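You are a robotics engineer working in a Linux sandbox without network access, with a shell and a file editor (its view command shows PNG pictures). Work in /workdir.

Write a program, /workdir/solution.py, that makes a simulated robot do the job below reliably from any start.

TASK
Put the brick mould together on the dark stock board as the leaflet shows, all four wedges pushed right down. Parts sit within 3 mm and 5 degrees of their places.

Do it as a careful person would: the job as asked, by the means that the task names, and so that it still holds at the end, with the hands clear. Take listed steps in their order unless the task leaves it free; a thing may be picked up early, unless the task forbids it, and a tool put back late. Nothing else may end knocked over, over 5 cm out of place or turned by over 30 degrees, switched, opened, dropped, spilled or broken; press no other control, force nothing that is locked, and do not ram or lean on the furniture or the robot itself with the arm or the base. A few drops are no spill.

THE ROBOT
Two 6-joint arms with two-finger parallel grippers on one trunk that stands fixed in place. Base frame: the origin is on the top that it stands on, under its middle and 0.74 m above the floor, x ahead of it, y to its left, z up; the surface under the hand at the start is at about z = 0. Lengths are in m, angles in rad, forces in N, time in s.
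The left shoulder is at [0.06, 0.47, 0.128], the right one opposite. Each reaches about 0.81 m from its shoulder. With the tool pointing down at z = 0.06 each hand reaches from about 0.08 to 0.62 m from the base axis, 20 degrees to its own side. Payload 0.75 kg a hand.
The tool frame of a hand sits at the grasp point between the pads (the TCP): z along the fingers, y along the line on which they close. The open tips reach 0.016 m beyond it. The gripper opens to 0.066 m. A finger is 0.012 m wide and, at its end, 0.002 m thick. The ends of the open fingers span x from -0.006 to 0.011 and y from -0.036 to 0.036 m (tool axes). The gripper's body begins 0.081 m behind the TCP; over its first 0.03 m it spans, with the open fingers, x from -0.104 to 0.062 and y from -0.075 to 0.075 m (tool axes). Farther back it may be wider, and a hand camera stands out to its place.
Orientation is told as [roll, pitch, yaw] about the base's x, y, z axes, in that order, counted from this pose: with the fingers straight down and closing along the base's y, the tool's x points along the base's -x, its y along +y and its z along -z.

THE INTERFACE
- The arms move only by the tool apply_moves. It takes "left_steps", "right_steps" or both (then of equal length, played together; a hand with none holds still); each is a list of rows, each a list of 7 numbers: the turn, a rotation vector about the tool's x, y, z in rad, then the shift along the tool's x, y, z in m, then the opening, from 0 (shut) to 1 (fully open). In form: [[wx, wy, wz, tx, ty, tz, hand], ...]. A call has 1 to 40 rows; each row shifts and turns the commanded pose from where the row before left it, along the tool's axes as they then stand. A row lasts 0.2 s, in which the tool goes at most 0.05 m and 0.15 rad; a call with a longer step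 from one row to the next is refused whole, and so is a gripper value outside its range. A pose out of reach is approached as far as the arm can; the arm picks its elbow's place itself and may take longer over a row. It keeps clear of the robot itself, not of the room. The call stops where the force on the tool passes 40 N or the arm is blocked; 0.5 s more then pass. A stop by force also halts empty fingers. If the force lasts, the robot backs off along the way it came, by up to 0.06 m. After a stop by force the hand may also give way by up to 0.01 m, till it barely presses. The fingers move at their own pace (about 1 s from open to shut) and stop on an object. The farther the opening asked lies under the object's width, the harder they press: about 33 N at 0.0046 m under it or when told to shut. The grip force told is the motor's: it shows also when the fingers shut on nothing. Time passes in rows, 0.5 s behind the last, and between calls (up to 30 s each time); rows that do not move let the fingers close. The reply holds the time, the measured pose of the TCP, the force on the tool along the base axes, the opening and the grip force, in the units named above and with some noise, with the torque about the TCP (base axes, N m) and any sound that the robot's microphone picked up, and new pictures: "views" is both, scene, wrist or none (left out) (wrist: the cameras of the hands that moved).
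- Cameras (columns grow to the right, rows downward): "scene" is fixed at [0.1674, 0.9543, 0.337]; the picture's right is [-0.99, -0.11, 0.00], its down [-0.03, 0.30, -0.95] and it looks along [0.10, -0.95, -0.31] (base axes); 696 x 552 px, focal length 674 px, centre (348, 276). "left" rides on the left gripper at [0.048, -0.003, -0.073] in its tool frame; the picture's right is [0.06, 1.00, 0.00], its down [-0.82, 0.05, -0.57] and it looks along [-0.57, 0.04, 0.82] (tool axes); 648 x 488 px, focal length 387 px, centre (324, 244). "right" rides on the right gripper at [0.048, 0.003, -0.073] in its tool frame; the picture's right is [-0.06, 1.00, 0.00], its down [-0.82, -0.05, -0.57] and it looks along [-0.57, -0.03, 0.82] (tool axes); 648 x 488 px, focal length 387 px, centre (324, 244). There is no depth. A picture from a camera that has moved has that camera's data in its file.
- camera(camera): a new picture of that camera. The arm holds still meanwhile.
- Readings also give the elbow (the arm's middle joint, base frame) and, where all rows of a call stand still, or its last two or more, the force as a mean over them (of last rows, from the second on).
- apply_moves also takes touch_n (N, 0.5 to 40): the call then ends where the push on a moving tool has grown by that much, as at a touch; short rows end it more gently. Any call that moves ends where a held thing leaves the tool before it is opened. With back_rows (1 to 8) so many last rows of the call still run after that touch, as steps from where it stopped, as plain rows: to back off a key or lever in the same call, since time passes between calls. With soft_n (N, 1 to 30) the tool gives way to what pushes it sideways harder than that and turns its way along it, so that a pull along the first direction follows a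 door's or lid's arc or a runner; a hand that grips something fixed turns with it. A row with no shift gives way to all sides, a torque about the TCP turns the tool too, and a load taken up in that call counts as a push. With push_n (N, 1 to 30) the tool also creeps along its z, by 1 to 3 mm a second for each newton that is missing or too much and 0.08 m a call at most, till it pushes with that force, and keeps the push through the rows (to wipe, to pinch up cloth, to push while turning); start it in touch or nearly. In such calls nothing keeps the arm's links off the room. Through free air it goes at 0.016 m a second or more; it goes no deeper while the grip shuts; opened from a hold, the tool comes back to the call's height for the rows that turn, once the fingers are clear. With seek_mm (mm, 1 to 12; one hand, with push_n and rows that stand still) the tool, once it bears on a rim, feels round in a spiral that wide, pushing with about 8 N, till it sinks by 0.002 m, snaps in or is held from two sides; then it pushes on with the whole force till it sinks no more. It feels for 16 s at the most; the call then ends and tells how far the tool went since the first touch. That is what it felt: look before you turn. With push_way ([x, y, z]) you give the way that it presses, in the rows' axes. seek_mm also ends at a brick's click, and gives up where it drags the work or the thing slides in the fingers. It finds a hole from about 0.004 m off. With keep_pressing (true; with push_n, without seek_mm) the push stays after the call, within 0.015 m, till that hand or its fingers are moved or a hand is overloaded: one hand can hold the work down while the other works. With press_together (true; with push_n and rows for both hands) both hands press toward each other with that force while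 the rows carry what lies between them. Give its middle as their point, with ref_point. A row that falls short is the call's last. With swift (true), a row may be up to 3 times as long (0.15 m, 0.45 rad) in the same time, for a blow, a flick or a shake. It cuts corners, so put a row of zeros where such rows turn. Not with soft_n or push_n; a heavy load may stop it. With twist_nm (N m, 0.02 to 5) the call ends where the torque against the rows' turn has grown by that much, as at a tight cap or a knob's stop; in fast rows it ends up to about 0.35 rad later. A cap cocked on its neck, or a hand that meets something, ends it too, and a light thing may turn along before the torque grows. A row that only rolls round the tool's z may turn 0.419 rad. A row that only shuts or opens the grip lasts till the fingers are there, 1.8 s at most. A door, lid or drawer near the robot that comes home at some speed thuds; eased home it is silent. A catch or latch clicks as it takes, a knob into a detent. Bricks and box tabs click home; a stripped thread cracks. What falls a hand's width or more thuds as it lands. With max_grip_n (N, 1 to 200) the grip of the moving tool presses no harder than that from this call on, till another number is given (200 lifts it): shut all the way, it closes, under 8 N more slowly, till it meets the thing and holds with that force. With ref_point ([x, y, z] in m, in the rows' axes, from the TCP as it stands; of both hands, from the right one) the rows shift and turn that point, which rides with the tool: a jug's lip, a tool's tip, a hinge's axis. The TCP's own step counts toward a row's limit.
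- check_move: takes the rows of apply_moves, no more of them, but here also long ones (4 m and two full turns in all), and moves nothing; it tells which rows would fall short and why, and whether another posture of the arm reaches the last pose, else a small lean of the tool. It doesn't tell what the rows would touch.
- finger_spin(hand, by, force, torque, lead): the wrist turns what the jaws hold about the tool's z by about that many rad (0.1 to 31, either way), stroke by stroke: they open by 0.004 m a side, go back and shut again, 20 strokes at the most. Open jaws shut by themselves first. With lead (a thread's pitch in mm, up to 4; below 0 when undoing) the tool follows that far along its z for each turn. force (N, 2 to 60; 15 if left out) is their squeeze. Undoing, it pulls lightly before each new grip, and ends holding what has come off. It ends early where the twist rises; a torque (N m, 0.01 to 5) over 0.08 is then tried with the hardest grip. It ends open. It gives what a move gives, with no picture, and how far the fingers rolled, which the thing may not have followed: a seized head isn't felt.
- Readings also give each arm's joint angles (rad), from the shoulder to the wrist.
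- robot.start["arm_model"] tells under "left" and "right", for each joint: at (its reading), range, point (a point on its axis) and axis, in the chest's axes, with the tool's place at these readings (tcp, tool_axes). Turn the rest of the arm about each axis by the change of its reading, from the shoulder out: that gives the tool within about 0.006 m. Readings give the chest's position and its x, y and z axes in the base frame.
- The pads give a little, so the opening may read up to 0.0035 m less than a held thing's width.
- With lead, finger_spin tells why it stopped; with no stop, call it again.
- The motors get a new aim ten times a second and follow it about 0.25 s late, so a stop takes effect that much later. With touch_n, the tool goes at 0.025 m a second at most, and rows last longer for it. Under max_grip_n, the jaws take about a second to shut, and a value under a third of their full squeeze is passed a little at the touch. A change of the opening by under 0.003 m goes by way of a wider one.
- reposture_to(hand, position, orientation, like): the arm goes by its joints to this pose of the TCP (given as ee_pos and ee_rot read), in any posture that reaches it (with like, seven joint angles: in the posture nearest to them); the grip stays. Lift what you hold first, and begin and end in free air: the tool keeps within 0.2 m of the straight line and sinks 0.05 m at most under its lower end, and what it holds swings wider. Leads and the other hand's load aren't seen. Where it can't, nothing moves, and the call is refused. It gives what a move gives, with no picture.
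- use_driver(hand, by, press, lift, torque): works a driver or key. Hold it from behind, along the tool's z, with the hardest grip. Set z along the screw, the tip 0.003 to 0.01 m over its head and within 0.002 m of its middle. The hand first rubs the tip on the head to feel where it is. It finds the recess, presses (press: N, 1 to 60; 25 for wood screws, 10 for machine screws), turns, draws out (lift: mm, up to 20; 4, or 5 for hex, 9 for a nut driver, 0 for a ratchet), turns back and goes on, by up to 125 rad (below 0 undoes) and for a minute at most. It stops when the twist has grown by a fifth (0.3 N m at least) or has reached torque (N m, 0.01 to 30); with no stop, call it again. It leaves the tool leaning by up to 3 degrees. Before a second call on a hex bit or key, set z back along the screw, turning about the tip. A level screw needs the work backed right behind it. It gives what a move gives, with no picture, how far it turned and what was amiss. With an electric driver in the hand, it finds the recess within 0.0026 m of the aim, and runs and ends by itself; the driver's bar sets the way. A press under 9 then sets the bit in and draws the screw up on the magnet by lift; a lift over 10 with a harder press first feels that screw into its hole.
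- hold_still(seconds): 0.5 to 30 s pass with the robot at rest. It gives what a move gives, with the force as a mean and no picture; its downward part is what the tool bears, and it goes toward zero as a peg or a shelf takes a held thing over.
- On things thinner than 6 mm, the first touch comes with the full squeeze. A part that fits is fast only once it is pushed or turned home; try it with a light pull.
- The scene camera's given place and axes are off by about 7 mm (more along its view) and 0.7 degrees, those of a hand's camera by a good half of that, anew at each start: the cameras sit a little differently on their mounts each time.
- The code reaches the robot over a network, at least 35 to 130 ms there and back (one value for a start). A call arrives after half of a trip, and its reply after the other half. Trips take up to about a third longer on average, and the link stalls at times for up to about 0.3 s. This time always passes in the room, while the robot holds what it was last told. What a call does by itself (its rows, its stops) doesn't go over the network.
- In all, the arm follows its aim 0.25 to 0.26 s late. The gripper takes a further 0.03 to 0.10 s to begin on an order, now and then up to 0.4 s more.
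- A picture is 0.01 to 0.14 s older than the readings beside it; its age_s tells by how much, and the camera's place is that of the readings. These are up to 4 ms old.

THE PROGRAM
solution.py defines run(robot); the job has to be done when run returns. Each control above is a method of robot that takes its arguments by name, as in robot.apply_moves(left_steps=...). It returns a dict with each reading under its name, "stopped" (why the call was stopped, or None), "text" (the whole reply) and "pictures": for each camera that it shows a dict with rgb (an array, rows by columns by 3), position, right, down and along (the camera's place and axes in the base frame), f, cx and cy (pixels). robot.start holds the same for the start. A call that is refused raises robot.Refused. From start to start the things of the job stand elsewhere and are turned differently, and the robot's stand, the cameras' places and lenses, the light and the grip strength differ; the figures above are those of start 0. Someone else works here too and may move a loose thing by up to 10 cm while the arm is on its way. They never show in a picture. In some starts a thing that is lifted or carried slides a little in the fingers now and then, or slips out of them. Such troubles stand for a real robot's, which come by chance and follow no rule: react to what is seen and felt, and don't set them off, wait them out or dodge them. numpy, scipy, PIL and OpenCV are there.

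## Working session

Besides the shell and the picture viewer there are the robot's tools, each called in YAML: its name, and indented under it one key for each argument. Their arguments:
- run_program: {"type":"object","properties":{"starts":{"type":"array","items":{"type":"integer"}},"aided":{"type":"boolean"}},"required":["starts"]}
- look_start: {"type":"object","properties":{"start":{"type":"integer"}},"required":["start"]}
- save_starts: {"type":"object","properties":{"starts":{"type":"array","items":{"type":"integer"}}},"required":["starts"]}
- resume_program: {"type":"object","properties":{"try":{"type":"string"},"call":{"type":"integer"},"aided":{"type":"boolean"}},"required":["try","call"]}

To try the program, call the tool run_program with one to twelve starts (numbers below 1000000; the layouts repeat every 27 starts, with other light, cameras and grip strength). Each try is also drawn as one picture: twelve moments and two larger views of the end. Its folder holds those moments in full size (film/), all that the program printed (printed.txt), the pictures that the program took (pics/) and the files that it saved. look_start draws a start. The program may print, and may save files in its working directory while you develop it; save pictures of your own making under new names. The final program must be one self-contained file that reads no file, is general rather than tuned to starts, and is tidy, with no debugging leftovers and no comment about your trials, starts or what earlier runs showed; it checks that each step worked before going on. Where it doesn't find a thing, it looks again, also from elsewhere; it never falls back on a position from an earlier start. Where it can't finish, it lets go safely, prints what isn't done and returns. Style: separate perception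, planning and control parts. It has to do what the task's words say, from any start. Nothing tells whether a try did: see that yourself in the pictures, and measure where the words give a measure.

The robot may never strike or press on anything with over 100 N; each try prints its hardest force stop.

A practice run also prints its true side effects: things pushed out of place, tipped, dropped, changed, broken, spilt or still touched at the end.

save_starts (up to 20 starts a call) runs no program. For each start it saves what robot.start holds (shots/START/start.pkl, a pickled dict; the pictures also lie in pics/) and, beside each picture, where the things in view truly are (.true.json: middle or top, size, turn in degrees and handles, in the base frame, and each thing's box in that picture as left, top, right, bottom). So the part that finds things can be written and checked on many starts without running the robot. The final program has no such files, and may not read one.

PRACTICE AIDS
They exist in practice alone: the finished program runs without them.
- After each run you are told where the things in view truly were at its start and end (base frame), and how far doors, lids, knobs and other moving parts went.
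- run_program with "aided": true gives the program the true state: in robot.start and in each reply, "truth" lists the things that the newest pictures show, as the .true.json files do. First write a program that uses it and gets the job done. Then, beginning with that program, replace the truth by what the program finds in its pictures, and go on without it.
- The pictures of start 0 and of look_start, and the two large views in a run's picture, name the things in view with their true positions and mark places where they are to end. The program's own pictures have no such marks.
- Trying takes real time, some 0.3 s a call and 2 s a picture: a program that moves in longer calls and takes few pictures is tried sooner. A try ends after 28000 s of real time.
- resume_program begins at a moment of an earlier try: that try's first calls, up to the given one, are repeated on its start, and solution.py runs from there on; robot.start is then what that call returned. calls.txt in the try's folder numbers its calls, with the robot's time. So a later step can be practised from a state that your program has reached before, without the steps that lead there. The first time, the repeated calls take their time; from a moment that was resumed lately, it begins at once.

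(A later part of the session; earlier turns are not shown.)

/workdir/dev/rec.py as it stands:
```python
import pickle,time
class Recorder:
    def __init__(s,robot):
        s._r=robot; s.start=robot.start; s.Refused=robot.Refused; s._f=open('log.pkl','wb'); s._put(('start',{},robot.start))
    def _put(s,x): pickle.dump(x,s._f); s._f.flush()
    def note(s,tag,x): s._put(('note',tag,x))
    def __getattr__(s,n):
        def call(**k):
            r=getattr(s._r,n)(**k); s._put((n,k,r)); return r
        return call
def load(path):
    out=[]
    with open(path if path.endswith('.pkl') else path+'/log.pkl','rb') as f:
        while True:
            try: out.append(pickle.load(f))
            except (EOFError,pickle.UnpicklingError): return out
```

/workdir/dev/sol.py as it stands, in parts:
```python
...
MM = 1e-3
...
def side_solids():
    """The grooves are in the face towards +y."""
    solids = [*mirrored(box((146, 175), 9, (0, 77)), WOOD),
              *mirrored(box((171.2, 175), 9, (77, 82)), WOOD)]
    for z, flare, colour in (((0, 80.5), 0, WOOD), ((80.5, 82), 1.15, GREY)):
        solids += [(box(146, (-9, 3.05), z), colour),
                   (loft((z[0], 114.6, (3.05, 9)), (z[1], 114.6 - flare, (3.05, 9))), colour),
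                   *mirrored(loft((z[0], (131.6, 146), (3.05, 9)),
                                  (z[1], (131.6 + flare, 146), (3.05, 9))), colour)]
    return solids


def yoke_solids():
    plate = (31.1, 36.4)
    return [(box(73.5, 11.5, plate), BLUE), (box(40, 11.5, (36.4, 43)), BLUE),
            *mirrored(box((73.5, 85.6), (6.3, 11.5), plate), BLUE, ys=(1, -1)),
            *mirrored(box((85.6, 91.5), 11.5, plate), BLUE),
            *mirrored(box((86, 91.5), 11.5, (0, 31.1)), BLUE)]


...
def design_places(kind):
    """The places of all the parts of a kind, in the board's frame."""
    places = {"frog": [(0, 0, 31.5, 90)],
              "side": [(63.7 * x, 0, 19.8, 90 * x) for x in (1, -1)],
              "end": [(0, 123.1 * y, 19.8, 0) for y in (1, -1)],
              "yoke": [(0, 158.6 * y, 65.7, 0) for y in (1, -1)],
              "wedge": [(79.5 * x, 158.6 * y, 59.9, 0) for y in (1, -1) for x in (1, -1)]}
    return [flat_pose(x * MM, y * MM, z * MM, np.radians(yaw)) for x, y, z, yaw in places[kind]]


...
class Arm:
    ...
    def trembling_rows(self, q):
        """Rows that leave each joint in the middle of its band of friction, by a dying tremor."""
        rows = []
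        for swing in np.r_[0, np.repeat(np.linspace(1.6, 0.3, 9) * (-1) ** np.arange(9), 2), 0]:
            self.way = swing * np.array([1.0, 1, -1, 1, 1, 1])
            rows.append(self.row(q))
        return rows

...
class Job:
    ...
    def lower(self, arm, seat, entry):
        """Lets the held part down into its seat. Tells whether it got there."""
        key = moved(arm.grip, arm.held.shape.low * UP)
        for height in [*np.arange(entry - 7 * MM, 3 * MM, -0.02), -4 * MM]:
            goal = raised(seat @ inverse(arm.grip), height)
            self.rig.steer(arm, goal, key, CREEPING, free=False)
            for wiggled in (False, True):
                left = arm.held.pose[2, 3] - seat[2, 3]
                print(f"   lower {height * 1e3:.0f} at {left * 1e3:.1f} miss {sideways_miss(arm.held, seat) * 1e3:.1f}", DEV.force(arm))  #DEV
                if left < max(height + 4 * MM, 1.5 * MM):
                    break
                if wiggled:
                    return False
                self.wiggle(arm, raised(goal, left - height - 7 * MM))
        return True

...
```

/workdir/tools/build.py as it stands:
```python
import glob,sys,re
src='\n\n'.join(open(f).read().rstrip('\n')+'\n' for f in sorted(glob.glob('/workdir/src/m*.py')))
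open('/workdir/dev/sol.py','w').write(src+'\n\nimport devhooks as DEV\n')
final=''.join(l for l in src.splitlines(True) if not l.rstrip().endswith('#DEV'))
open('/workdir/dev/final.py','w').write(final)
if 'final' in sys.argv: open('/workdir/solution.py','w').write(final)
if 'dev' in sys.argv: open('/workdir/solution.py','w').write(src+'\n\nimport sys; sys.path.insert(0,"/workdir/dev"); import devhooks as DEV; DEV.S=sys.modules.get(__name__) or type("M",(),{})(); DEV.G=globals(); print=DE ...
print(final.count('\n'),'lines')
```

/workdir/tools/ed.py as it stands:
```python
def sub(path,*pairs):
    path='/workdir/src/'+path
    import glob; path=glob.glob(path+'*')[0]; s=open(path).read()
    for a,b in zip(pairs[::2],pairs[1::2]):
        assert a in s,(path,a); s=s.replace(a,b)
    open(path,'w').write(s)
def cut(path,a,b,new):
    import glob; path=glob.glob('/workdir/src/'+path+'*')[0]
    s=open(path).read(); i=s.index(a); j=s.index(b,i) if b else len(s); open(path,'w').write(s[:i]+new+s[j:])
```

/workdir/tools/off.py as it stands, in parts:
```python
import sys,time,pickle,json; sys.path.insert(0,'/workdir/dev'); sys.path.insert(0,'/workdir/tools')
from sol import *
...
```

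```bash
cd /workdir; tail -n +5 runs/018_start1/dev.txt | grep -v "sight #\|   gap" | cut -c1-170
```

```text
   grasp miss [-0.5 -1.2  0.3 -2.4 -3.3 -1.7]
   held #18 0.96 moved [-0.1 -0.2  0.3  5.8  7.3  2.4] slop [ 1.2  1.  -1.2  8.3 -0.5 -0.5] grip [-0.2 -0.  -0.8  0.3  5.7  2.2]
   held #20 0.98 moved [ -0.1   0.6   0.5 -13.8  -4.5   1.9] slop [ 0.9  0.2 -1.2 -1.6  1.2 -1.7] grip [-0.1  0.   0.4  3.9 -2.8  0.9]
   held #22 0.98 moved [ 0.2 -0.2  0.1  0.7 -1.9 -0.9] slop [ 1.1  0.4 -1.3 -0.8  2.2 -0.5] grip [-0.   0.   0.1  0.1 -0.9  0.2]
   align 0 miss 1.3 dz -0.0
   align 1 miss 0.5 dz -1.7
   lower 4 at 5.7 miss 0.9 [ 1.8 -0.9  2.1]
   lower -4 at 1.1 miss 0.8 [-1.1 -0.2  8.8]
   placed #30 0.97 moved [  0.1   0.6   1.8 -10.6  -2.9   0.7] slop [ 0.6  0.1 -1.1 -2.1  1.9 -1.5]
side left from [0.372 0.308 0.041] to ('side', 0) lean 0 cost 0.8 t 96 call 30 cpu 28
   grasp miss [ 0.5  0.4  0.6  2.7  3.6 -0.7]
   held #40 0.93 moved [-0.9  0.2 -1.5 -2.4 14.5 -3. ] slop [-0.2 -0.1 -0.7 -1.2 -3.7 -1. ] grip [-0.   0.  -1.2  2.2 13.2 -3.4]
   held #42 0.96 moved [  1.8  -0.4   0.    2.4 -13.6   2.9] slop [ 0.7  0.6  0.6  6.3 -3.3 -1.1] grip [ -0.    0.1   1.3   5.1 -13.2   2.8]
   held #44 0.96 moved [ 0.  -0.5  1.3 -1.9  3.4 -0.9] slop [ 1.   0.9 -0.5  4.6 -3.4 -0.4] grip [-0.   0.   0.2  0.2  3.3 -0.2]
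   align 0 miss 1.4 dz 5.2
   align 1 miss 1.4 dz 2.7
   align 2 miss 1.7 dz -10.0
   align 3 miss 2.1 dz 0.4
   lower 5 at 8.2 miss 0.2 [1.2 1.1 0.6]
   lower -4 at 3.8 miss 1.3 [ 2.  -0.1 16.9]
   lower -4 at 1.0 miss 1.6 [ 2.2 -3.3 -3.6]
   placed #55 0.96 moved [ 2.8 -0.4  2.5 -2.7 -9.3 -0.7] slop [ 1.4  1.4 -0.   7.6 -3.2 -2. ]
side right from [ 0.282 -0.172  0.041] to [ 0.13 -0.04  0.  ] lean 25 cost 2.9 t 157 call 55 cpu 31
   grasp miss [-0.6  0.4 -0.4 -1.1  2.   1.3]
   held #66 0.88 moved [  1.2   0.2  -0.7  -1.1 -11.   -2.9] slop [ 0.2 -1.  -0.6 -1.9 -1.  -4.2] grip [-0.3  0.1 -0.4 -2.3 11.  -2.8]
   held #68 0.93 moved [-2.4  1.4  1.1  3.7  1.9 -0.6] slop [ 1.5  0.1 -2.3 -4.9  1.4 -0.8] grip [-0.3  0.   0.2  0.1  0.6  1.3]
side right from [ 0.131 -0.038  0.041] to ('side', 1) lean 10 cost 1.6 t 202 call 75 cpu 36
   grasp miss [-0.3 -0.3 -0.1 -1.1  0.6  3.3]
   held #85 0.96 moved [-0.6 -0.6 -0.8 -2.9  4.4 -4.2] slop [ 2.5 -0.7 -1.6 -6.7  2.4 -1.1] grip [ 0.2 -0.1 -0.9 -5.1 -2.5 -4. ]
   held #88 0.94 moved [ 3.1  0.5  0.6 -1.2 -2.  -2.3] slop [-0.5 -0.2 -1.9 -5.3  1.4 -0.1] grip [-0.1 -0.   0.9  0.6  1.  -1.4]
   held #90 0.90 moved [ 0.5 -0.1  0.4 -0.4 -4.9  1.5] slop [-0.7 -0.3 -2.3 -4.9  2.8 -0.6] grip [-0.   0.   0.1 -0.3  6.3  0.9]
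   align 0 miss 4.3 dz 1.1
   align 1 miss 3.1 dz -2.3
   align 2 miss 1.9 dz 4.0
   align 3 miss 2.6 dz 3.0
   lower 5 at 1.6 miss 1.2 [1.3 1.9 0.7]
   lower -4 at -0.4 miss 1.1 [ 5.9 12.4  2. ]
   placed #100 0.95 moved [ -1.7  -1.1   0.7 -18.7   2.1  -2.7] slop [ 0.1 -0.2 -1.6 -5.2  0.1 -1.4]
end right from [ 0.252 -0.239  0.041] to ('end', 1) lean 10 cost 0.9 t 263 call 100 cpu 42
   grasp miss [ 0.5 -0.8  0.1  2.8 -3.4 -2.2]
   held #110 0.96 moved [  1.5  -0.2  -1.3  -8.4 -20.1   0.5] slop [ 0.8 -2.  -0.8 -1.6 -1.8 -2. ] grip [ 0.3 -0.  -1.2 -9.  17.4 -2.5]
   held #113 0.97 moved [-0.4  2.6 -5.6  7.6 25.1 -2.4] slop [ 0.3 -0.  -0.9 -6.9  7.6 -3.1] grip [  2.1   0.1  -5.4   2.7 -15.7  -2.2]
   held #115 0.97 moved [ 0.1 -0.5 -0.2 -5.1  2.4 -1.6] slop [ 0.3 -0.1 -0.8 -6.8  7.6 -1.6] grip [ 0.3  0.1 -0.1 -4.6 -2.3 -1. ]
   align 0 miss 0.5 dz -5.1
   lower 75 at 79.2 miss 1.2 [ 7.1 12.4  2.4]
   lower 75 at 75.1 miss 0.9 [-4.6 -8.1 -4.5]
   lower 55 at 56.0 miss 1.1 [-1.8 -4.1 -1.3]
   lower 35 at 39.1 miss 1.1 [0.7 1.5 3.2]
   lower 35 at 34.2 miss 1.8 [ -5.2 -10.1  -4.4]
   lower 15 at 19.4 miss 1.2 [0.7 2.9 3.1]
   lower 15 at 14.5 miss 0.9 [-4.4 -8.8 -3. ]
   lower -4 at -0.7 miss 1.3 [0.  1.6 2.5]
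   placed #128 0.93 moved [ -0.5   0.1   1.7  -0.6 -14.2   0.5] slop [ 0.3 -0.1 -1.3 -8.   7.  -3.8]
end left from [0.199 0.354 0.041] to ('end', 0) lean 10 cost 1.2 t 330 call 128 cpu 45
   grasp miss [ 1.2 -0.2 -0.9 -4.1 -1.   1.9]
   held #139 0.94 moved [ 2.3 -0.5 -1.1 -5.9 -9.7 -5.8] slop [-0.4  0.5 -0.8  1.7  2.  -0.4] grip [ 1.6 -0.  -1.4 -4.2 11.6 -7.1]
   held #142 0.96 moved [-2.2 -1.  -0.3 -1.6  9.8  4.8] slop [ 0.3 -0.4  0.5  4.8  6.5 -1.7] grip [-0.7 -0.   0.7  0.7 -5.3  3.1]
   held #144 0.96 moved [-0.2  0.3  0.1  3.2  1.6 -0.2] slop [ 0.4 -0.3  0.6  4.4  6.5 -1.1] grip [ 0.  -0.   0.1  2.8 -1.6  1. ]
   align 0 miss 0.4 dz 1.0
   lower 75 at 75.8 miss 0.7 [-0.2 -0.7  2.1]
   lower 55 at 56.0 miss 0.8 [ 0.2 -0.5  3. ]
   lower 35 at 36.2 miss 0.8 [ 0.7 -0.9  2.7]
   lower 15 at 16.4 miss 1.2 [ 0.  -0.4  2.8]
   lower -4 at -1.7 miss 1.5 [ 0.5 -1.1  9.3]
   placed #154 0.91 moved [ -1.2   0.6   2.4   0.3 -22.6   5.6] slop [ 1.2 -0.6  0.1  3.   3.  -0. ]
yoke right from [ 0.264 -0.362  0.021] to ('yoke', 1) lean 10 cost 1.0 t 392 call 154 cpu 51
   grasp miss [-0.2 -0.4 -1.1  4.5  2.4 -2.9]
   held #165 0.95 moved [ 1.  -0.3  0.2 -5.6 -2.9 -1.6] slop [ 0.8 -0.3 -2.4 -3.7 11.7 -0.7] grip [ 0.5 -0.   0.1 -5.4  2.5 -2.1]
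   held #168 0.95 moved [ 0.6  0.3 -1.1  4.6 -7.5  2.4] slop [ 0.2 -0.2 -1.3 -8.   7.1 -3.8] grip [-0.2  0.1  0.  -0.2  2.9  0.1]
   held #170 0.80 moved [ 0.1  0.5  1.   6.   2.6 -0.1] slop [ 0.1  0.1 -2.1 -7.8  6.3 -2.8] grip [ 0.   0.1  0.2  6.1 -3.4  1.9]
   align 0 miss 1.0 dz -1.2
   align 1 miss 1.3 dz 1.0
   align 2 miss 1.4 dz 0.1
   align 3 miss 1.5 dz -0.5
   lower -4 at -0.2 miss 2.0 [-2.2 -1.1  5. ]
   placed #179 0.97 moved [ -0.3  -0.7  -0.2  19.8 -11.4   2.4] slop [ 0.9 -0.5 -1.5 -9.4  2.2 -2.1]
yoke left from [0.092 0.235 0.021] to ('yoke', 0) lean 0 cost 1.0 t 459 call 179 cpu 54
   grasp miss [ 0.7  0.1  0.5 -1.6  0.6  3. ]
   held #190 0.93 moved [ 0.8  0.1  0.1  4.7 -3.3 -3.5] slop [ 0.9  0.7 -2.1 -0.8  2.  -0.6] grip [ 0.3 -0.1  0.   3.7  2.8 -3.2]
   held #192 0.94 moved [ 1.5 -0.4 -1.8  0.3  1.9  1.4] slop [-0.7  0.3 -0.2 -0.4  2.2 -1.2] grip [-0.   0.   0.1  0.8 -1.7  0.7]
   held #194 0.90 moved [-0.  -0.   0.4 -6.7  0.9  0.4] slop [-0.7  0.6 -0.5  0.1  2.3 -1.1] grip [-0.   0.   0.1 -6.3 -0.9  0.6]
   align 0 miss 0.5 dz -2.1
   lower -4 at -1.4 miss 1.1 [ 1.2 -2.   2.4]
   placed #200 0.93 moved [-2.3 -0.3 -1.  -1.  -0.2  4.6] slop [-0.6  0.1 -0.1 -0.   2.4 -2.4]
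wedge left from [0.352 0.378 0.031] to ('wedge', 1) lean 0 cost 0.7 t 505 call 200 cpu 73
   grasp miss [ 0.1 -0.3 -0.7 -1.1 -4.6  2.9]
   held #210 0.91 moved [-0.3  0.5  0.3  0.5 11.4  2.5] slop [ 0.1  0.6 -1.7  0.7  0.6 -1.5] grip [  0.3  -0.    0.2   1.8 -10.7   1.9]
   held #212 0.84 moved [ 0.6 -0.4 -1.6  5.6 -2.8  4.6] slop [-0.4 -0.1  0.2 -3.8 -2.  -1.7] grip [-0.1  0.   0.3  1.1  0.3  4.3]
   held #214 0.81 moved [-0.3 -0.1  0.1 -1.4  0.2 -1.1] slop [-0.  -0.2 -0.1 -3.5 -3.1 -0.7] grip [ 0.1 -0.  -0.1 -1.1 -1.4 -0.1]
   align 0 miss 1.9 dz 0.5
   align 1 miss 1.7 dz 0.0
   align 2 miss 0.7 dz -0.2
   lower 35 at 37.0 miss 0.2 [ 1.4 -0.9  3.4]
   lower 15 at 17.7 miss 0.3 [ 0.4 -0.8  3.1]
   lower -4 at 0.6 miss 0.4 [ 0.  -0.2 13.9]
   placed #224 0.76 moved [-0.9 -0.3  1.  -8.7  8.8 -6. ] slop [ 0.2 -0.5  0.3 -4.5 -4.3 -0.4]
wedge right from [ 0.493 -0.285  0.031] to ('wedge', 3) lean 0 cost 0.8 t 571 call 224 cpu 86
   grasp miss [ 0.4  0.3 -1.3 -1.   4.9 -2.4]
   held #235 0.90 moved [ 0.3 -0.5 -0.1 -4.1 -4.8  4.8] slop [ 0.6  1.6 -1.5  2.   1.1 -0.6] grip [-0.  -0.1 -0.1 -3.  -4.   5.5]
   held #237 0.90 moved [ 2.5 -0.5 -0.6  5.2  7.3  6.1] slop [ 1.3 -1.3 -0.8 -3.1 -7.4 -3.7] grip [-0.1  0.1  0.2  2.4 -3.3  2.9]
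   held #239 0.85 moved [ 0.5 -0.2 -0.1 -1.   1.9 -2.9] slop [ 1.5 -1.9 -0.7 -3.7 -7.7 -3.8] grip [ 0.   0.1  0.   1.2 -1.3 -2.9]
   align 0 miss 0.4 dz 0.4
   lower 35 at 34.3 miss 0.6 [0.2 1.7 3.5]
   lower 15 at 15.1 miss 0.3 [1.3 1.2 3.1]
   lower -4 at 0.7 miss 1.5 [-0.3  1.  18. ]
   placed #247 0.87 moved [ -0.3   0.4   0.5  -0.6 -18.9 -12.8] slop [ 1.5 -1.6 -0.2 -5.7 -9.7 -3.9]
wedge right from [ 0.499 -0.238  0.031] to ('wedge', 2) lean 10 cost 0.9 t 634 call 247 cpu 97
   grasp miss [-1.1  1.1 -1.6  0.4 -0.5 -0.6]
   held #257 0.94 moved [-0.1  0.2 -1.1  2.7 14.   0.4] slop [-0.2  0.  -1.5 -1.4 -3.6  0.2] grip [  0.4  -0.   -1.1   2.7 -14.   -0.1]
   held #259 0.90 moved [-0.5  0.8 -0.7 -1.5 -1.1 -2.8] slop [ 0.4  0.9 -0.8 -2.  -0.4  1.2] grip [-0.   0.   0.  -2.6  4.3 -1.4]
   held #261 0.90 moved [ 0.2  0.1  0.2  0.2 -0.4  0.5] slop [ 0.2  1.  -1.  -2.2 -2.3  1.1] grip [ 0.  -0.  -0.   0.1 -1.6  0.2]
   align 0 miss 0.7 dz 0.4
   align 1 miss 0.9 dz 1.4
   align 2 miss 0.5 dz 3.3
   lower 35 at 32.4 miss 0.5 [2.3 1.8 2.6]
   lower 15 at 15.0 miss 0.3 [8.3 8.7 2. ]
   lower -4 at -0.8 miss 0.9 [ 4.9  3.1 15.7]
   placed #271 0.79 moved [-0.7 -0.2  0.5 -7.5  9.1 -1.7] slop [ 0.2  1.4 -0.9 -1.1  0.1  0.2]
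wedge left from [0.281 0.403 0.031] to ('wedge', 0) lean 10 cost 0.9 t 694 call 271 cpu 103
   grasp miss [ 0.6  0.3  0.1  2.9 -0.8  0.7]
   held #282 0.87 moved [-0.  -0.1 -0.8  8.3  4.3 -6.1] slop [ 0.6  0.8 -1.2  1.2  2.  -0.7] grip [ 0.7 -0.1 -1.  -1.9 -6.3 -6.8]
   held #284 0.85 moved [-0.8 -0.7 -1.1  1.7  1.9 -2.1] slop [-0.1  0.1 -0.6  0.8 -0.4  0.7] grip [ 0.3  0.  -0.4 -1.9 -4.1 -1. ]
   held #286 0.85 moved [-0.1 -0.1 -0.3  3.2 -0.7  0.8] slop [-0.2 -0.1 -0.5  0.9 -1.  -0.2] grip [ 0.1 -0.  -0.2  0.7 -3.8 -0.1]
   align 0 miss 1.0 dz 0.1
   align 1 miss 1.9 dz 0.9
   align 2 miss 1.6 dz 0.0
   align 3 miss 0.4 dz -0.1
   lower 35 at 34.4 miss 0.2 [ 0.9 -1.1  3.7]
   lower 15 at 16.3 miss 0.6 [ 2.4 -1.4  4.2]
   lower -4 at -1.6 miss 1.3 [-2.   1.   5.1]
   placed #297 0.66 moved [-0.5  0.7 -0.1 10.8 -3.5  1.9] slop [-0.3  0.3  0.5  2.8 -2.7  1.9]
Done: the mould is together.
end 763 call 298 cpu 106
```

View /workdir/runs/018_start1/film.png

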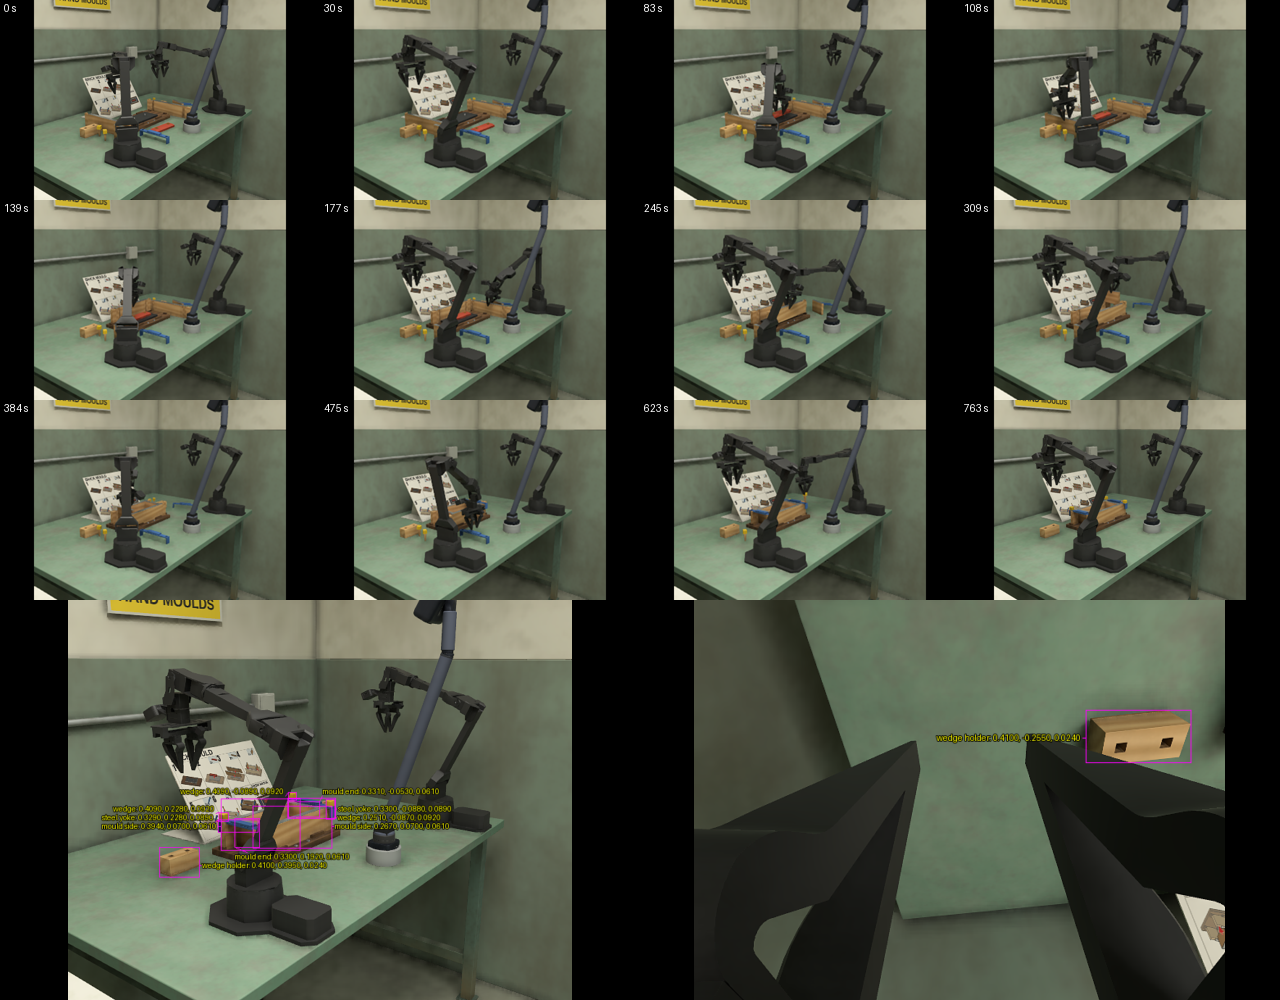

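```bash
cd /workdir && python3 - <<'E'
import sys; sys.path.insert(0,'dev')
from rec import load
import cv2,numpy as np
L=load('runs/018_start1')
print(L[222][2]['text'][:900]); print([k for k in L[222][2]])
for i,(n,k,r) in enumerate(L):
    if any(w in r.get('text','').lower() for w in ('sound','click','thud','heard')): print(i,r['text'][-200:])
print([ (t['name'],t['centre']) for t in L[297][2]['truth']['left']] if isinstance(L[297][2]['truth'],dict) and 'left' in L[297][2]['truth'] else str(L[297][2]['truth'])[:1500])
ims=[cv2.imread(f'runs/018_start1/v{n}.jpg') for n in ('170_held','179_placed','286_held','297_placed')]
cv2.imwrite('out/a.png',np.vstack([np.hstack(ims[:2]),np.hstack(ims[2:])]))
E
```

```text
t: 568.1
left_ee_pos: [0.2524, 0.2289, 0.1239]
left_ee_rot: [-0.012, -0.017, -0.051]
left_ft_force: [1.9, -2.8, 3.5]
left_mean force: [0.93, -1.73, 3.02]
left_moment: [0.1, 0.12, -0.03]
left_finger_gap: 0.0338
left_grip_force: 0.0
left_joint angles: [0.901, -0.113, 0.0, 2.056, -0.005, 1.178, 0.85]
left_elbow: [0.0758, 0.4499, 0.4331]
right_ee_pos: [0.2677, -0.473, 0.3191]
right_ee_rot: [0.016, 0.003, -0.009]
right_ft_force: [-0.1, -0.2, -0.1]
right_mean force: [0.31, -0.08, 0.09]
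right_moment: [0.03, -0.02, 0.02]
right_finger_gap: 0.0376
right_grip_force: 0.0
right_joint angles: [-0.03, -0.449, 0.0, 1.698, 0.017, 1.895, -0.017]
right_elbow: [-0.016, -0.4679, 0.424]
left joints allow a turn about the tool's z of: [3.84, -2.094]
chest position: [0.0001, -0.0003, 0.1282]
chest axes: [[1.0, 0.0, 0.0], [0.0, 1.0, 0.0], [0.0, 0.0, 1.0]]
['stopped', 'text', 't', 'left_ee_pos', 'left_ee_rot', 'left_ft_force', 'left_mean force', 'left_moment', 'left_finger_gap', 'left_grip_force', 'left_joint angles', 'left_elbow', 'right_ee_pos', 'right_ee_rot', 'right_ft_force', 'right_mean force', 'right_moment', 'right_finger_gap', 'right_grip_force', 'right_joint angles', 'right_elbow', "left joints allow a turn about the tool's z of", 'chest position', 'chest axes', 'truth', 'pictures']
[{'name': 'frog block', 'centre': [0.329, 0.07, 0.042], 'size': [0.16, 0.052, 0.02], 'yaw': 90.0, 'tilt': 0, 'foot_top_z': [0.032, 0.052]}, {'name': 'mould side', 'centre': [0.394, 0.07, 0.061], 'size': [0.35, 0.018, 0.082], 'yaw': -90.0, 'tilt': 0, 'foot_top_z': [0.02, 0.102]}, {'name': 'mould end', 'centre': [0.33, 0.192, 0.061], 'size': [0.016, 0.12, 0.082], 'yaw': 90.0, 'tilt': 0, 'foot_top_z': [0.02, 0.102]}, {'name': 'steel yoke', 'centre': [0.329, 0.228, 0.089], 'size': [0.023, 0.183, 0.043], 'yaw': 90.0, 'tilt': 0, 'foot_top_z': [0.067, 0.11]}, {'name': 'wedge', 'centre': [0.409, 0.228, 0.092], 'size': [0.02, 0.02, 0.062], 'yaw': -180.0, 'tilt': 0, 'foot_top_z': [0.061, 0.123]}, {'name': 'wedge', 'centre': [0.249, 0.229, 0.092], 'size': [0.02, 0.02, 0.062], 'yaw': 0.0, 'tilt': 0, 'foot_top_z': [0.061, 0.123]}, {'name': 'mould side', 'centre': [0.267, 0.07, 0.061], 'size': [0.35, 0.018, 0.082], 'yaw': 90.0, 'tilt': 0, 'foot_top_z': [0.02, 0.102]}, {'name': 'mould end', 'centre':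 [0.331, -0.053, 0.061], 'size': [0.016, 0.12, 0.082], 'yaw': 89.0, 'tilt': 0, 'foot_top_z': [0.02, 0.102]}, {'name': 'steel yoke', 'centre': [0.33, -0.088, 0.089], 'size': [0.023, 0.183, 0.043], 'yaw': 90.0, 'tilt': 0, 'foot_top_z': [0.067, 0.11]}, {'name': 'wedge', 'centre': [0.251, -0.087, 0.092], 'size': [0.02, 0.02, 0.062], 'yaw': 90.0, 'tilt': 0, 'foot_top_z': [0.061, 0.123]}, {'name': 'wedge', 'centre': [0.409, -0.089, 0.092], 'size': [0.02, 0.02, 0.062], 'yaw': -90.0, 'tilt': 0, 'foot_to
```

View /workdir/out/a.png

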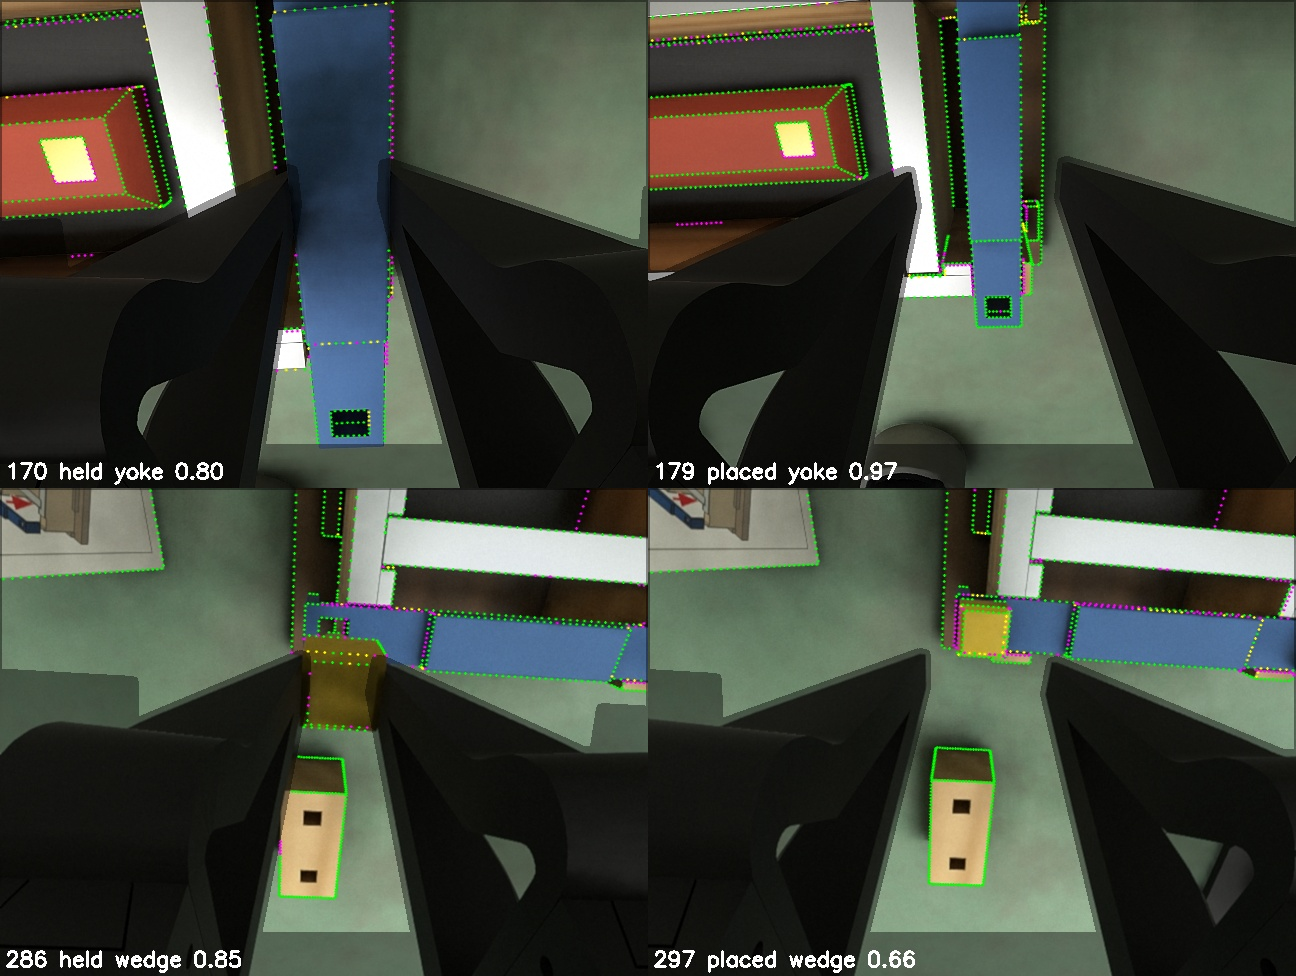

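```bash
cd /workdir && cat > /tmp/e.py <<'E'
import sys; sys.path.insert(0,'/workdir/tools')
from ed import *
sub('m1b','(0, 0, 31.5, 90)','(0, 0, 32, 90)','19.8','20','65.7','67','59.9','61','63.7 * x','63.5 * x','123.1','123','158.6','158.5')
sub('m1a','19.8','20','31.5','32','29.5','30','27.5','28','30.5','31','plate = (31.1, 36.4)','plate = (30.5, 36.2)','(36.4, 43)','(36.2, 43)','(0, 31.1)','(0, 30.5)','(0, 77)','(0, 77.5)','(77, 82)','(77.5, 82)')
sub('m5','np.linspace(1.6, 0.3, 9) * (-1) ** np.arange(9)','np.linspace(1.9, 0.4, 10) * (-1) ** np.arange(10)')
sub('m6','if left < max(height + 4 * MM, 1.5 * MM):','if left < (height + 5.5 * MM if height > 0 else 1.5 * MM):')
E
python3 /tmp/e.py && python3 tools/build.py dev
```

```text
1680 lines
```

run_program:
  starts: [27,29,35,37,41,43,47,48]
  aided: true

```text
start 27: the program ran to its end; ended at 871 s after 309 calls; force stops 0; side effects: none; picture: runs/019_start27/film.png
truly, at the start (base frame, m): frog block middle [0.162, -0.053, 0.01], turned -122.0 degrees; mould side middle [0.401, 0.187, 0.041], turned 2.0 degrees; mould end middle [0.218, 0.269, 0.041], turned -64.0 degrees; steel yoke middle [0.313, 0.415, 0.022], turned 20.0 degrees; wedge middle [0.414, 0.437, 0.031], turned -81.0 degrees; wedge middle [0.569, 0.247, 0.031], turned -145.0 degrees; mould side middle [0.406, -0.266, 0.041], turned 175.0 degrees; mould end middle [0.196, -0.211, 0.041], turned -97.0 degrees; steel yoke middle [0.249, -0.453, 0.022], turned -148.0 degrees; wedge middle [0.556, -0.346, 0.037], turned -105.0 degrees; wedge middle [0.395, -0.366, 0.031], turned -114.0 degrees; wedge holder middle [0.46, 0.295, 0.024], turned -90.0 degrees; wedge holder middle [0.548, -0.373, 0.024], turned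 -105.0 degrees; leaflet middle [0.703, 0.0, 0.133], turned -91.0 degrees
truly, at the end (base frame, m): mould side middle [0.444, -0.03, 0.061], turned -90.0 degrees; mould end middle [0.381, 0.093, 0.061], turned 91.0 degrees; steel yoke middle [0.379, 0.128, 0.089], turned -89.0 degrees; wedge middle [0.3, 0.127, 0.092], turned 180.0 degrees; wedge middle [0.459, 0.129, 0.092], turned -90.0 degrees; mould side middle [0.316, -0.031, 0.061], turned 90.0 degrees; mould end middle [0.38, -0.153, 0.061], turned 91.0 degrees; steel yoke middle [0.38, -0.189, 0.089], turned 90.0 degrees; wedge middle [0.301, -0.189, 0.092], turned -90.0 degrees; wedge holder middle [0.46, 0.295, 0.024], turned -90.0 degrees; wedge holder middle [0.548, -0.374, 0.024], turned -105.0 degrees
Setback: no side is to be seen within reach [56]
Setback: no clear way was found [75]
Done: the mould is together. [309]

start 29: the program ran to its end; ended at 961 s after 346 calls; force stops 0; side effects: none; picture: runs/019_start29/film.png
truly, at the start (base frame, m): frog block middle [0.105, -0.025, 0.01], turned 100.0 degrees; mould side middle [0.307, 0.202, 0.041], turned 0.0 degrees; mould end middle [0.217, 0.269, 0.041], turned -101.0 degrees; steel yoke middle [0.197, -0.03, 0.022], turned -7.0 degrees; wedge middle [0.52, 0.288, 0.031], turned -172.0 degrees; wedge middle [0.325, 0.261, 0.036], turned -3.0 degrees; mould side middle [0.356, -0.261, 0.041], turned 179.0 degrees; mould end middle [0.242, -0.335, 0.041], turned -74.0 degrees; steel yoke middle [0.264, -0.469, 0.022], turned -59.0 degrees; wedge middle [0.499, -0.103, 0.031], turned -80.0 degrees; wedge middle [0.347, -0.369, 0.031], turned -33.0 degrees; wedge holder middle [0.35, 0.316, 0.024], turned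 -95.0 degrees; wedge holder middle [0.41, -0.355, 0.024], turned -90.0 degrees; leaflet middle [0.651, -0.069, 0.133], turned -90.0 degrees
truly, at the end (base frame, m): frog block middle [0.33, -0.029, 0.042], turned 90.0 degrees; mould side middle [0.394, -0.031, 0.061], turned -90.0 degrees; mould end middle [0.329, 0.093, 0.061], turned 90.0 degrees; steel yoke middle [0.329, 0.129, 0.089], turned -91.0 degrees; wedge middle [0.409, 0.128, 0.092], turned 89.0 degrees; wedge middle [0.25, 0.129, 0.092], turned 89.0 degrees; mould side middle [0.266, -0.029, 0.061], turned 90.0 degrees; mould end middle [0.331, -0.153, 0.061], turned 89.0 degrees; steel yoke middle [0.329, -0.188, 0.089], turned 89.0 degrees; wedge middle [0.408, -0.189, 0.092], turned -1.0 degrees; wedge middle [0.249, -0.188, 0.092], turned -1.0 degrees; wedge holder middle [0.349, 0.316, 0.024], turned -95.0 degrees; wedge holder middle [0.41, -0.355, 0.024], turned -90.0 degrees
Setback: something has been moved [12]
Setback: something has been moved [26]
Setback: no side is to be seen within reach [73]
Setback: the yoke is not right in its place [182]
Setback: the yoke is not right in its place [204]
Done: the mould is together. [346]

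start 35: the program ran to its end; ended at 939 s after 336 calls; force stops 0; side effects: none; picture: runs/019_start35/film.png
truly, at the start (base frame, m): frog block middle [0.149, -0.081, 0.01], turned 105.0 degrees; mould side middle [0.4, 0.262, 0.041], turned -2.0 degrees; mould end middle [0.255, 0.33, 0.041], turned -101.0 degrees; steel yoke middle [0.3, 0.42, 0.022], turned 60.0 degrees; wedge middle [0.642, 0.283, 0.031], turned 136.0 degrees; mould side middle [0.399, -0.208, 0.041], turned -179.0 degrees; mould end middle [0.297, -0.259, 0.041], turned -77.0 degrees; steel yoke middle [0.246, -0.338, 0.022], turned -79.0 degrees; wedge middle [0.616, -0.259, 0.031], turned 11.0 degrees; wedge middle [0.343, -0.403, 0.031], turned 166.0 degrees; wedge holder middle [0.46, -0.305, 0.024], turned -90.0 degrees; wedge holder middle [0.46, 0.345, 0.024], turned -90.0 degrees; leaflet middle [0.694, 0.002, 0.133], turned -92.0 degrees
truly, at the end (base frame, m): frog block middle [0.38, 0.02, 0.042], turned -90.0 degrees; mould side middle [0.444, 0.02, 0.061], turned -90.0 degrees; mould end middle [0.379, 0.142, 0.061], turned 90.0 degrees; steel yoke middle [0.38, 0.178, 0.089], turned -90.0 degrees; wedge middle [0.459, 0.179, 0.092], turned 91.0 degrees; wedge middle [0.301, 0.178, 0.092], turned 90.0 degrees; mould side middle [0.316, 0.02, 0.061], turned 90.0 degrees; mould end middle [0.381, -0.103, 0.061], turned 90.0 degrees; steel yoke middle [0.38, -0.139, 0.089], turned 90.0 degrees; wedge middle [0.46, -0.139, 0.092], turned 90.0 degrees; wedge middle [0.302, -0.139, 0.092], turned 0.0 degrees; wedge holder middle [0.46, 0.345, 0.024], turned -90.0 degrees; wedge holder middle [0.46, -0.305, 0.024], turned -90.0 degrees
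Setback: no clear way was found [87]
Setback: something has been moved [303]
Done: the mould is together. [336]

start 37: the program ran to its end; ended at 896 s after 325 calls; force stops 0; side effects: none; picture: runs/019_start37/film.png
truly, at the start (base frame, m): frog block middle [0.159, 0.092, 0.01], turned -43.0 degrees; mould side middle [0.358, 0.31, 0.041], turned 0.0 degrees; mould end middle [0.242, 0.36, 0.041], turned -105.0 degrees; steel yoke middle [0.345, 0.229, 0.022], turned -61.0 degrees; wedge middle [0.566, 0.364, 0.031], turned 145.0 degrees; wedge middle [0.522, 0.409, 0.031], turned -111.0 degrees; mould side middle [0.418, -0.163, 0.041], turned 177.0 degrees; mould end middle [0.197, -0.232, 0.041], turned -92.0 degrees; steel yoke middle [0.293, -0.322, 0.022], turned 62.0 degrees; wedge middle [0.606, -0.223, 0.031], turned 129.0 degrees; wedge middle [0.477, -0.396, 0.031], turned -162.0 degrees; wedge holder middle [0.46, -0.255, 0.024], turned -90.0 degrees; wedge holder middle [0.46, 0.395, 0.024], turned -90.0 degrees; leaflet middle [0.672, 0.083, 0.133], turned -93.0 degrees
truly, at the end (base frame, m): frog block middle [0.38, 0.07, 0.042], turned 90.0 degrees; mould side middle [0.317, 0.07, 0.061], turned 90.0 degrees; mould end middle [0.381, 0.192, 0.061], turned 90.0 degrees; steel yoke middle [0.381, 0.227, 0.089], turned 90.0 degrees; wedge middle [0.461, 0.226, 0.092], turned 180.0 degrees; wedge middle [0.302, 0.227, 0.092], turned -90.0 degrees; mould side middle [0.444, 0.07, 0.061], turned -90.0 degrees; mould end middle [0.381, -0.053, 0.061], turned 89.0 degrees; steel yoke middle [0.38, -0.088, 0.089], turned 90.0 degrees; wedge middle [0.46, -0.088, 0.092], turned 90.0 degrees; wedge middle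 [0.301, -0.089, 0.092], turned -180.0 degrees; wedge holder middle [0.46, 0.395, 0.024], turned -90.0 degrees; wedge holder middle [0.46, -0.255, 0.024], turned -90.0 degrees
Setback: no side is to be seen within reach [93]
Done: the mould is together. [325]

start 41: the program ran to its end; ended at 796 s after 284 calls; force stops 0; side effects: none; picture: runs/019_start41/film.png
truly, at the start (base frame, m): frog block middle [0.492, -0.043, 0.01], turned -110.0 degrees; mould side middle [0.357, 0.212, 0.041], turned 2.0 degrees; mould end middle [0.174, 0.278, 0.041], turned -119.0 degrees; steel yoke middle [0.347, 0.453, 0.022], turned 45.0 degrees; wedge middle [0.449, 0.353, 0.036], turned 158.0 degrees; wedge middle [0.269, 0.321, 0.031], turned -31.0 degrees; mould side middle [0.357, -0.268, 0.041], turned 177.0 degrees; mould end middle [0.137, -0.191, 0.041], turned -87.0 degrees; steel yoke middle [0.56, -0.453, 0.022], turned 166.0 degrees; wedge middle [0.244, -0.368, 0.031], turned 117.0 degrees; wedge middle [0.544, -0.319, 0.031], turned -165.0 degrees; wedge holder middle [0.41, -0.355, 0.024], turned -90.0 degrees; wedge holder middle [0.434, 0.298, 0.024], turned -108.0 degrees; leaflet middle [0.666, -0.031, 0.133], turned -90.0 degrees
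truly, at the end (base frame, m): frog block middle [0.329, -0.029, 0.042], turned -90.0 degrees; mould side middle [0.394, -0.029, 0.061], turned -90.0 degrees; mould end middle [0.331, 0.093, 0.061], turned 90.0 degrees; steel yoke middle [0.33, 0.128, 0.089], turned 90.0 degrees; wedge middle [0.251, 0.128, 0.092], turned 180.0 degrees; wedge middle [0.409, 0.129, 0.092], turned -179.0 degrees; mould side middle [0.267, -0.03, 0.061], turned 90.0 degrees; mould end middle [0.33, -0.153, 0.061], turned 90.0 degrees; steel yoke middle [0.329, -0.188, 0.089], turned -90.0 degrees; wedge middle [0.25, -0.189, 0.092], turned -90.0 degrees; wedge middle [0.408, -0.188, 0.092], turned -180.0 degrees; wedge holder middle [0.41, -0.355, 0.024], turned -90.0 degrees; wedge holder middle [0.434, 0.297, 0.024], turned -108.0 degrees
Setback: no side is to be seen within reach [53]
Done: the mould is together. [284]

start 43: the program ran to its end; ended at 1154 s after 378 calls; force stops 0; side effects: none; picture: runs/019_start43/film.png
truly, at the start (base frame, m): frog block middle [0.178, -0.158, 0.01], turned 92.0 degrees; mould side middle [0.405, 0.103, 0.041], turned -1.0 degrees; mould end middle [0.274, 0.187, 0.041], turned -82.0 degrees; steel yoke middle [0.174, 0.304, 0.022], turned 101.0 degrees; wedge middle [0.514, 0.155, 0.031], turned 175.0 degrees; wedge middle [0.54, -0.033, 0.031], turned -95.0 degrees; mould side middle [0.375, -0.376, 0.041], turned -178.0 degrees; mould end middle [0.274, -0.475, 0.041], turned -82.0 degrees; steel yoke middle [0.466, -0.254, 0.022], turned -32.0 degrees; wedge middle [0.542, -0.427, 0.031], turned -108.0 degrees; wedge middle [0.559, -0.482, 0.031], turned -5.0 degrees; wedge holder middle [0.46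, 0.195, 0.024], turned -90.0 degrees; wedge holder middle [0.46, -0.455, 0.024], turned -90.0 degrees
truly, at the end (base frame, m): frog block middle [0.38, -0.129, 0.042], turned -90.0 degrees; mould side middle [0.317, -0.13, 0.061], turned 90.0 degrees; mould end middle [0.381, -0.007, 0.061], turned -90.0 degrees; steel yoke middle [0.38, 0.028, 0.089], turned -90.0 degrees; wedge middle [0.301, 0.028, 0.092], turned 90.0 degrees; wedge middle [0.54, -0.033, 0.031], turned -95.0 degrees; mould side middle [0.444, -0.13, 0.061], turned -90.0 degrees; mould end middle [0.38, -0.253, 0.061], turned -90.0 degrees; steel yoke middle [0.379, -0.288, 0.089], turned -90.0 degrees; wedge middle [0.3, -0.289, 0.092], turned 0.0 degrees; wedge middle [0.458, -0.288, 0.092], turned 0.0 degrees; leaflet middle [0.692, -0.18, 0.133], turned -94.0 degrees; wedge holder middle [0.46, 0.195, 0.024], turned -90.0 degrees
Setback: no side is to be seen within reach [72]
Setback: no clear way was found [112]
Setback: something has been moved [322]
Setback: no wedge is to be seen within reach [322]
Setback: something has been moved [333]
Setback: no wedge is to be seen within reach [333]
Setback: something has been moved [344]
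Setback: no wedge is to be seen within reach [345]
Setback: something has been moved [356]
Setback: no wedge is to be seen within reach [356]
Setback: something has been moved [367]
Setback: no wedge is to be seen within reach [367]
Setback: something has been moved [378]
Setback: no wedge is to be seen within reach [378]
Not done: wedge [378]

start 47: the program ran to its end; ended at 862 s after 316 calls; force stops 0; side effects: none; picture: runs/019_start47/film.png
truly, at the start (base frame, m): frog block middle [0.179, 0.032, 0.01], turned 92.0 degrees; mould side middle [0.347, 0.337, 0.041], turned 1.0 degrees; mould end middle [0.239, 0.429, 0.041], turned -100.0 degrees; steel yoke middle [0.274, 0.59, 0.022], turned -110.0 degrees; wedge middle [0.6, 0.483, 0.031], turned -83.0 degrees; wedge middle [0.54, 0.395, 0.031], turned -92.0 degrees; mould side middle [0.308, -0.099, 0.041], turned -179.0 degrees; mould end middle [0.288, -0.162, 0.041], turned -91.0 degrees; steel yoke middle [0.238, -0.282, 0.022], turned 107.0 degrees; wedge middle [0.322, -0.337, 0.008], turned 20.0 degrees; wedge middle [0.495, -0.322, 0.031], turned -71.0 degrees; wedge holder middle [0.446, -0.209, 0.024], turned -112.0 degrees; wedge holder middle [0.41, 0.445, 0.024], turned -90.0 degrees; leaflet middle [0.643, 0.016, 0.133], turned -87.0 degrees
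truly, at the end (base frame, m): mould side middle [0.394, 0.12, 0.061], turned -90.0 degrees; mould end middle [0.331, 0.242, 0.061], turned 90.0 degrees; steel yoke middle [0.33, 0.278, 0.089], turned -90.0 degrees; wedge middle [0.409, 0.278, 0.092], turned 180.0 degrees; wedge middle [0.251, 0.278, 0.092], turned -180.0 degrees; mould side middle [0.267, 0.119, 0.061], turned 90.0 degrees; mould end middle [0.331, -0.003, 0.061], turned -90.0 degrees; steel yoke middle [0.331, -0.039, 0.089], turned -89.0 degrees; wedge middle [0.252, -0.039, 0.092], turned -180.0 degrees; wedge holder middle [0.41, 0.445, 0.024], turned -90.0 degrees; wedge holder middle [0.446, -0.209, 0.024], turned -112.0 degrees
Setback: no side is to be seen within reach [62]
Setback: the wedge is not to be seen in its place [284]
Done: the mould is together. [316]

start 48: the program ran to its end; ended at 879 s after 302 calls; force stops 0; side effects: none; picture: runs/019_start48/film.png
truly, at the start (base frame, m): frog block middle [0.119, -0.143, 0.01], turned -143.0 degrees; mould side middle [0.366, 0.094, 0.041], turned 3.0 degrees; mould end middle [0.207, 0.166, 0.041], turned -97.0 degrees; steel yoke middle [0.235, 0.336, 0.022], turned -157.0 degrees; wedge middle [0.325, 0.164, 0.031], turned 113.0 degrees; wedge middle [0.353, 0.256, 0.031], turned -121.0 degrees; mould side middle [0.354, -0.358, 0.041], turned -179.0 degrees; mould end middle [0.216, -0.433, 0.041], turned -119.0 degrees; steel yoke middle [0.315, -0.621, 0.022], turned 67.0 degrees; wedge middle [0.532, -0.403, 0.031], turned -102.0 degrees; wedge middle [0.545, -0.447, 0.031], turned -52.0 degrees; wedge holder middle [0.46, -0.455, 0.024], turned -90.0 degrees; wedge holder middle [0.46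, 0.195, 0.024], turned -90.0 degrees; leaflet middle [0.678, -0.174, 0.133], turned -86.0 degrees
truly, at the end (base frame, m): frog block middle [0.38, -0.13, 0.042], turned 90.0 degrees; mould side middle [0.317, -0.13, 0.061], turned 90.0 degrees; mould end middle [0.381, -0.006, 0.061], turned 90.0 degrees; steel yoke middle [0.38, 0.029, 0.089], turned 90.0 degrees; wedge middle [0.301, 0.028, 0.092], turned 0.0 degrees; wedge middle [0.46, 0.029, 0.092], turned -89.0 degrees; mould side middle [0.444, -0.13, 0.061], turned -90.0 degrees; mould end middle [0.381, -0.253, 0.061], turned 90.0 degrees; steel yoke middle [0.379, -0.289, 0.089], turned 90.0 degrees; wedge middle [0.459, -0.289, 0.092], turned 0.0 degrees; wedge middle [0.3, -0.289, 0.092], turned -90.0 degrees; wedge holder middle [0.46, -0.455, 0.024], turned -90.0 degrees; wedge holder middle [0.46, 0.195, 0.024], turned -90.0 degrees
Setback: something has been moved [12]
Setback: no side is to be seen within reach [66]
Done: the mould is together. [302]
```

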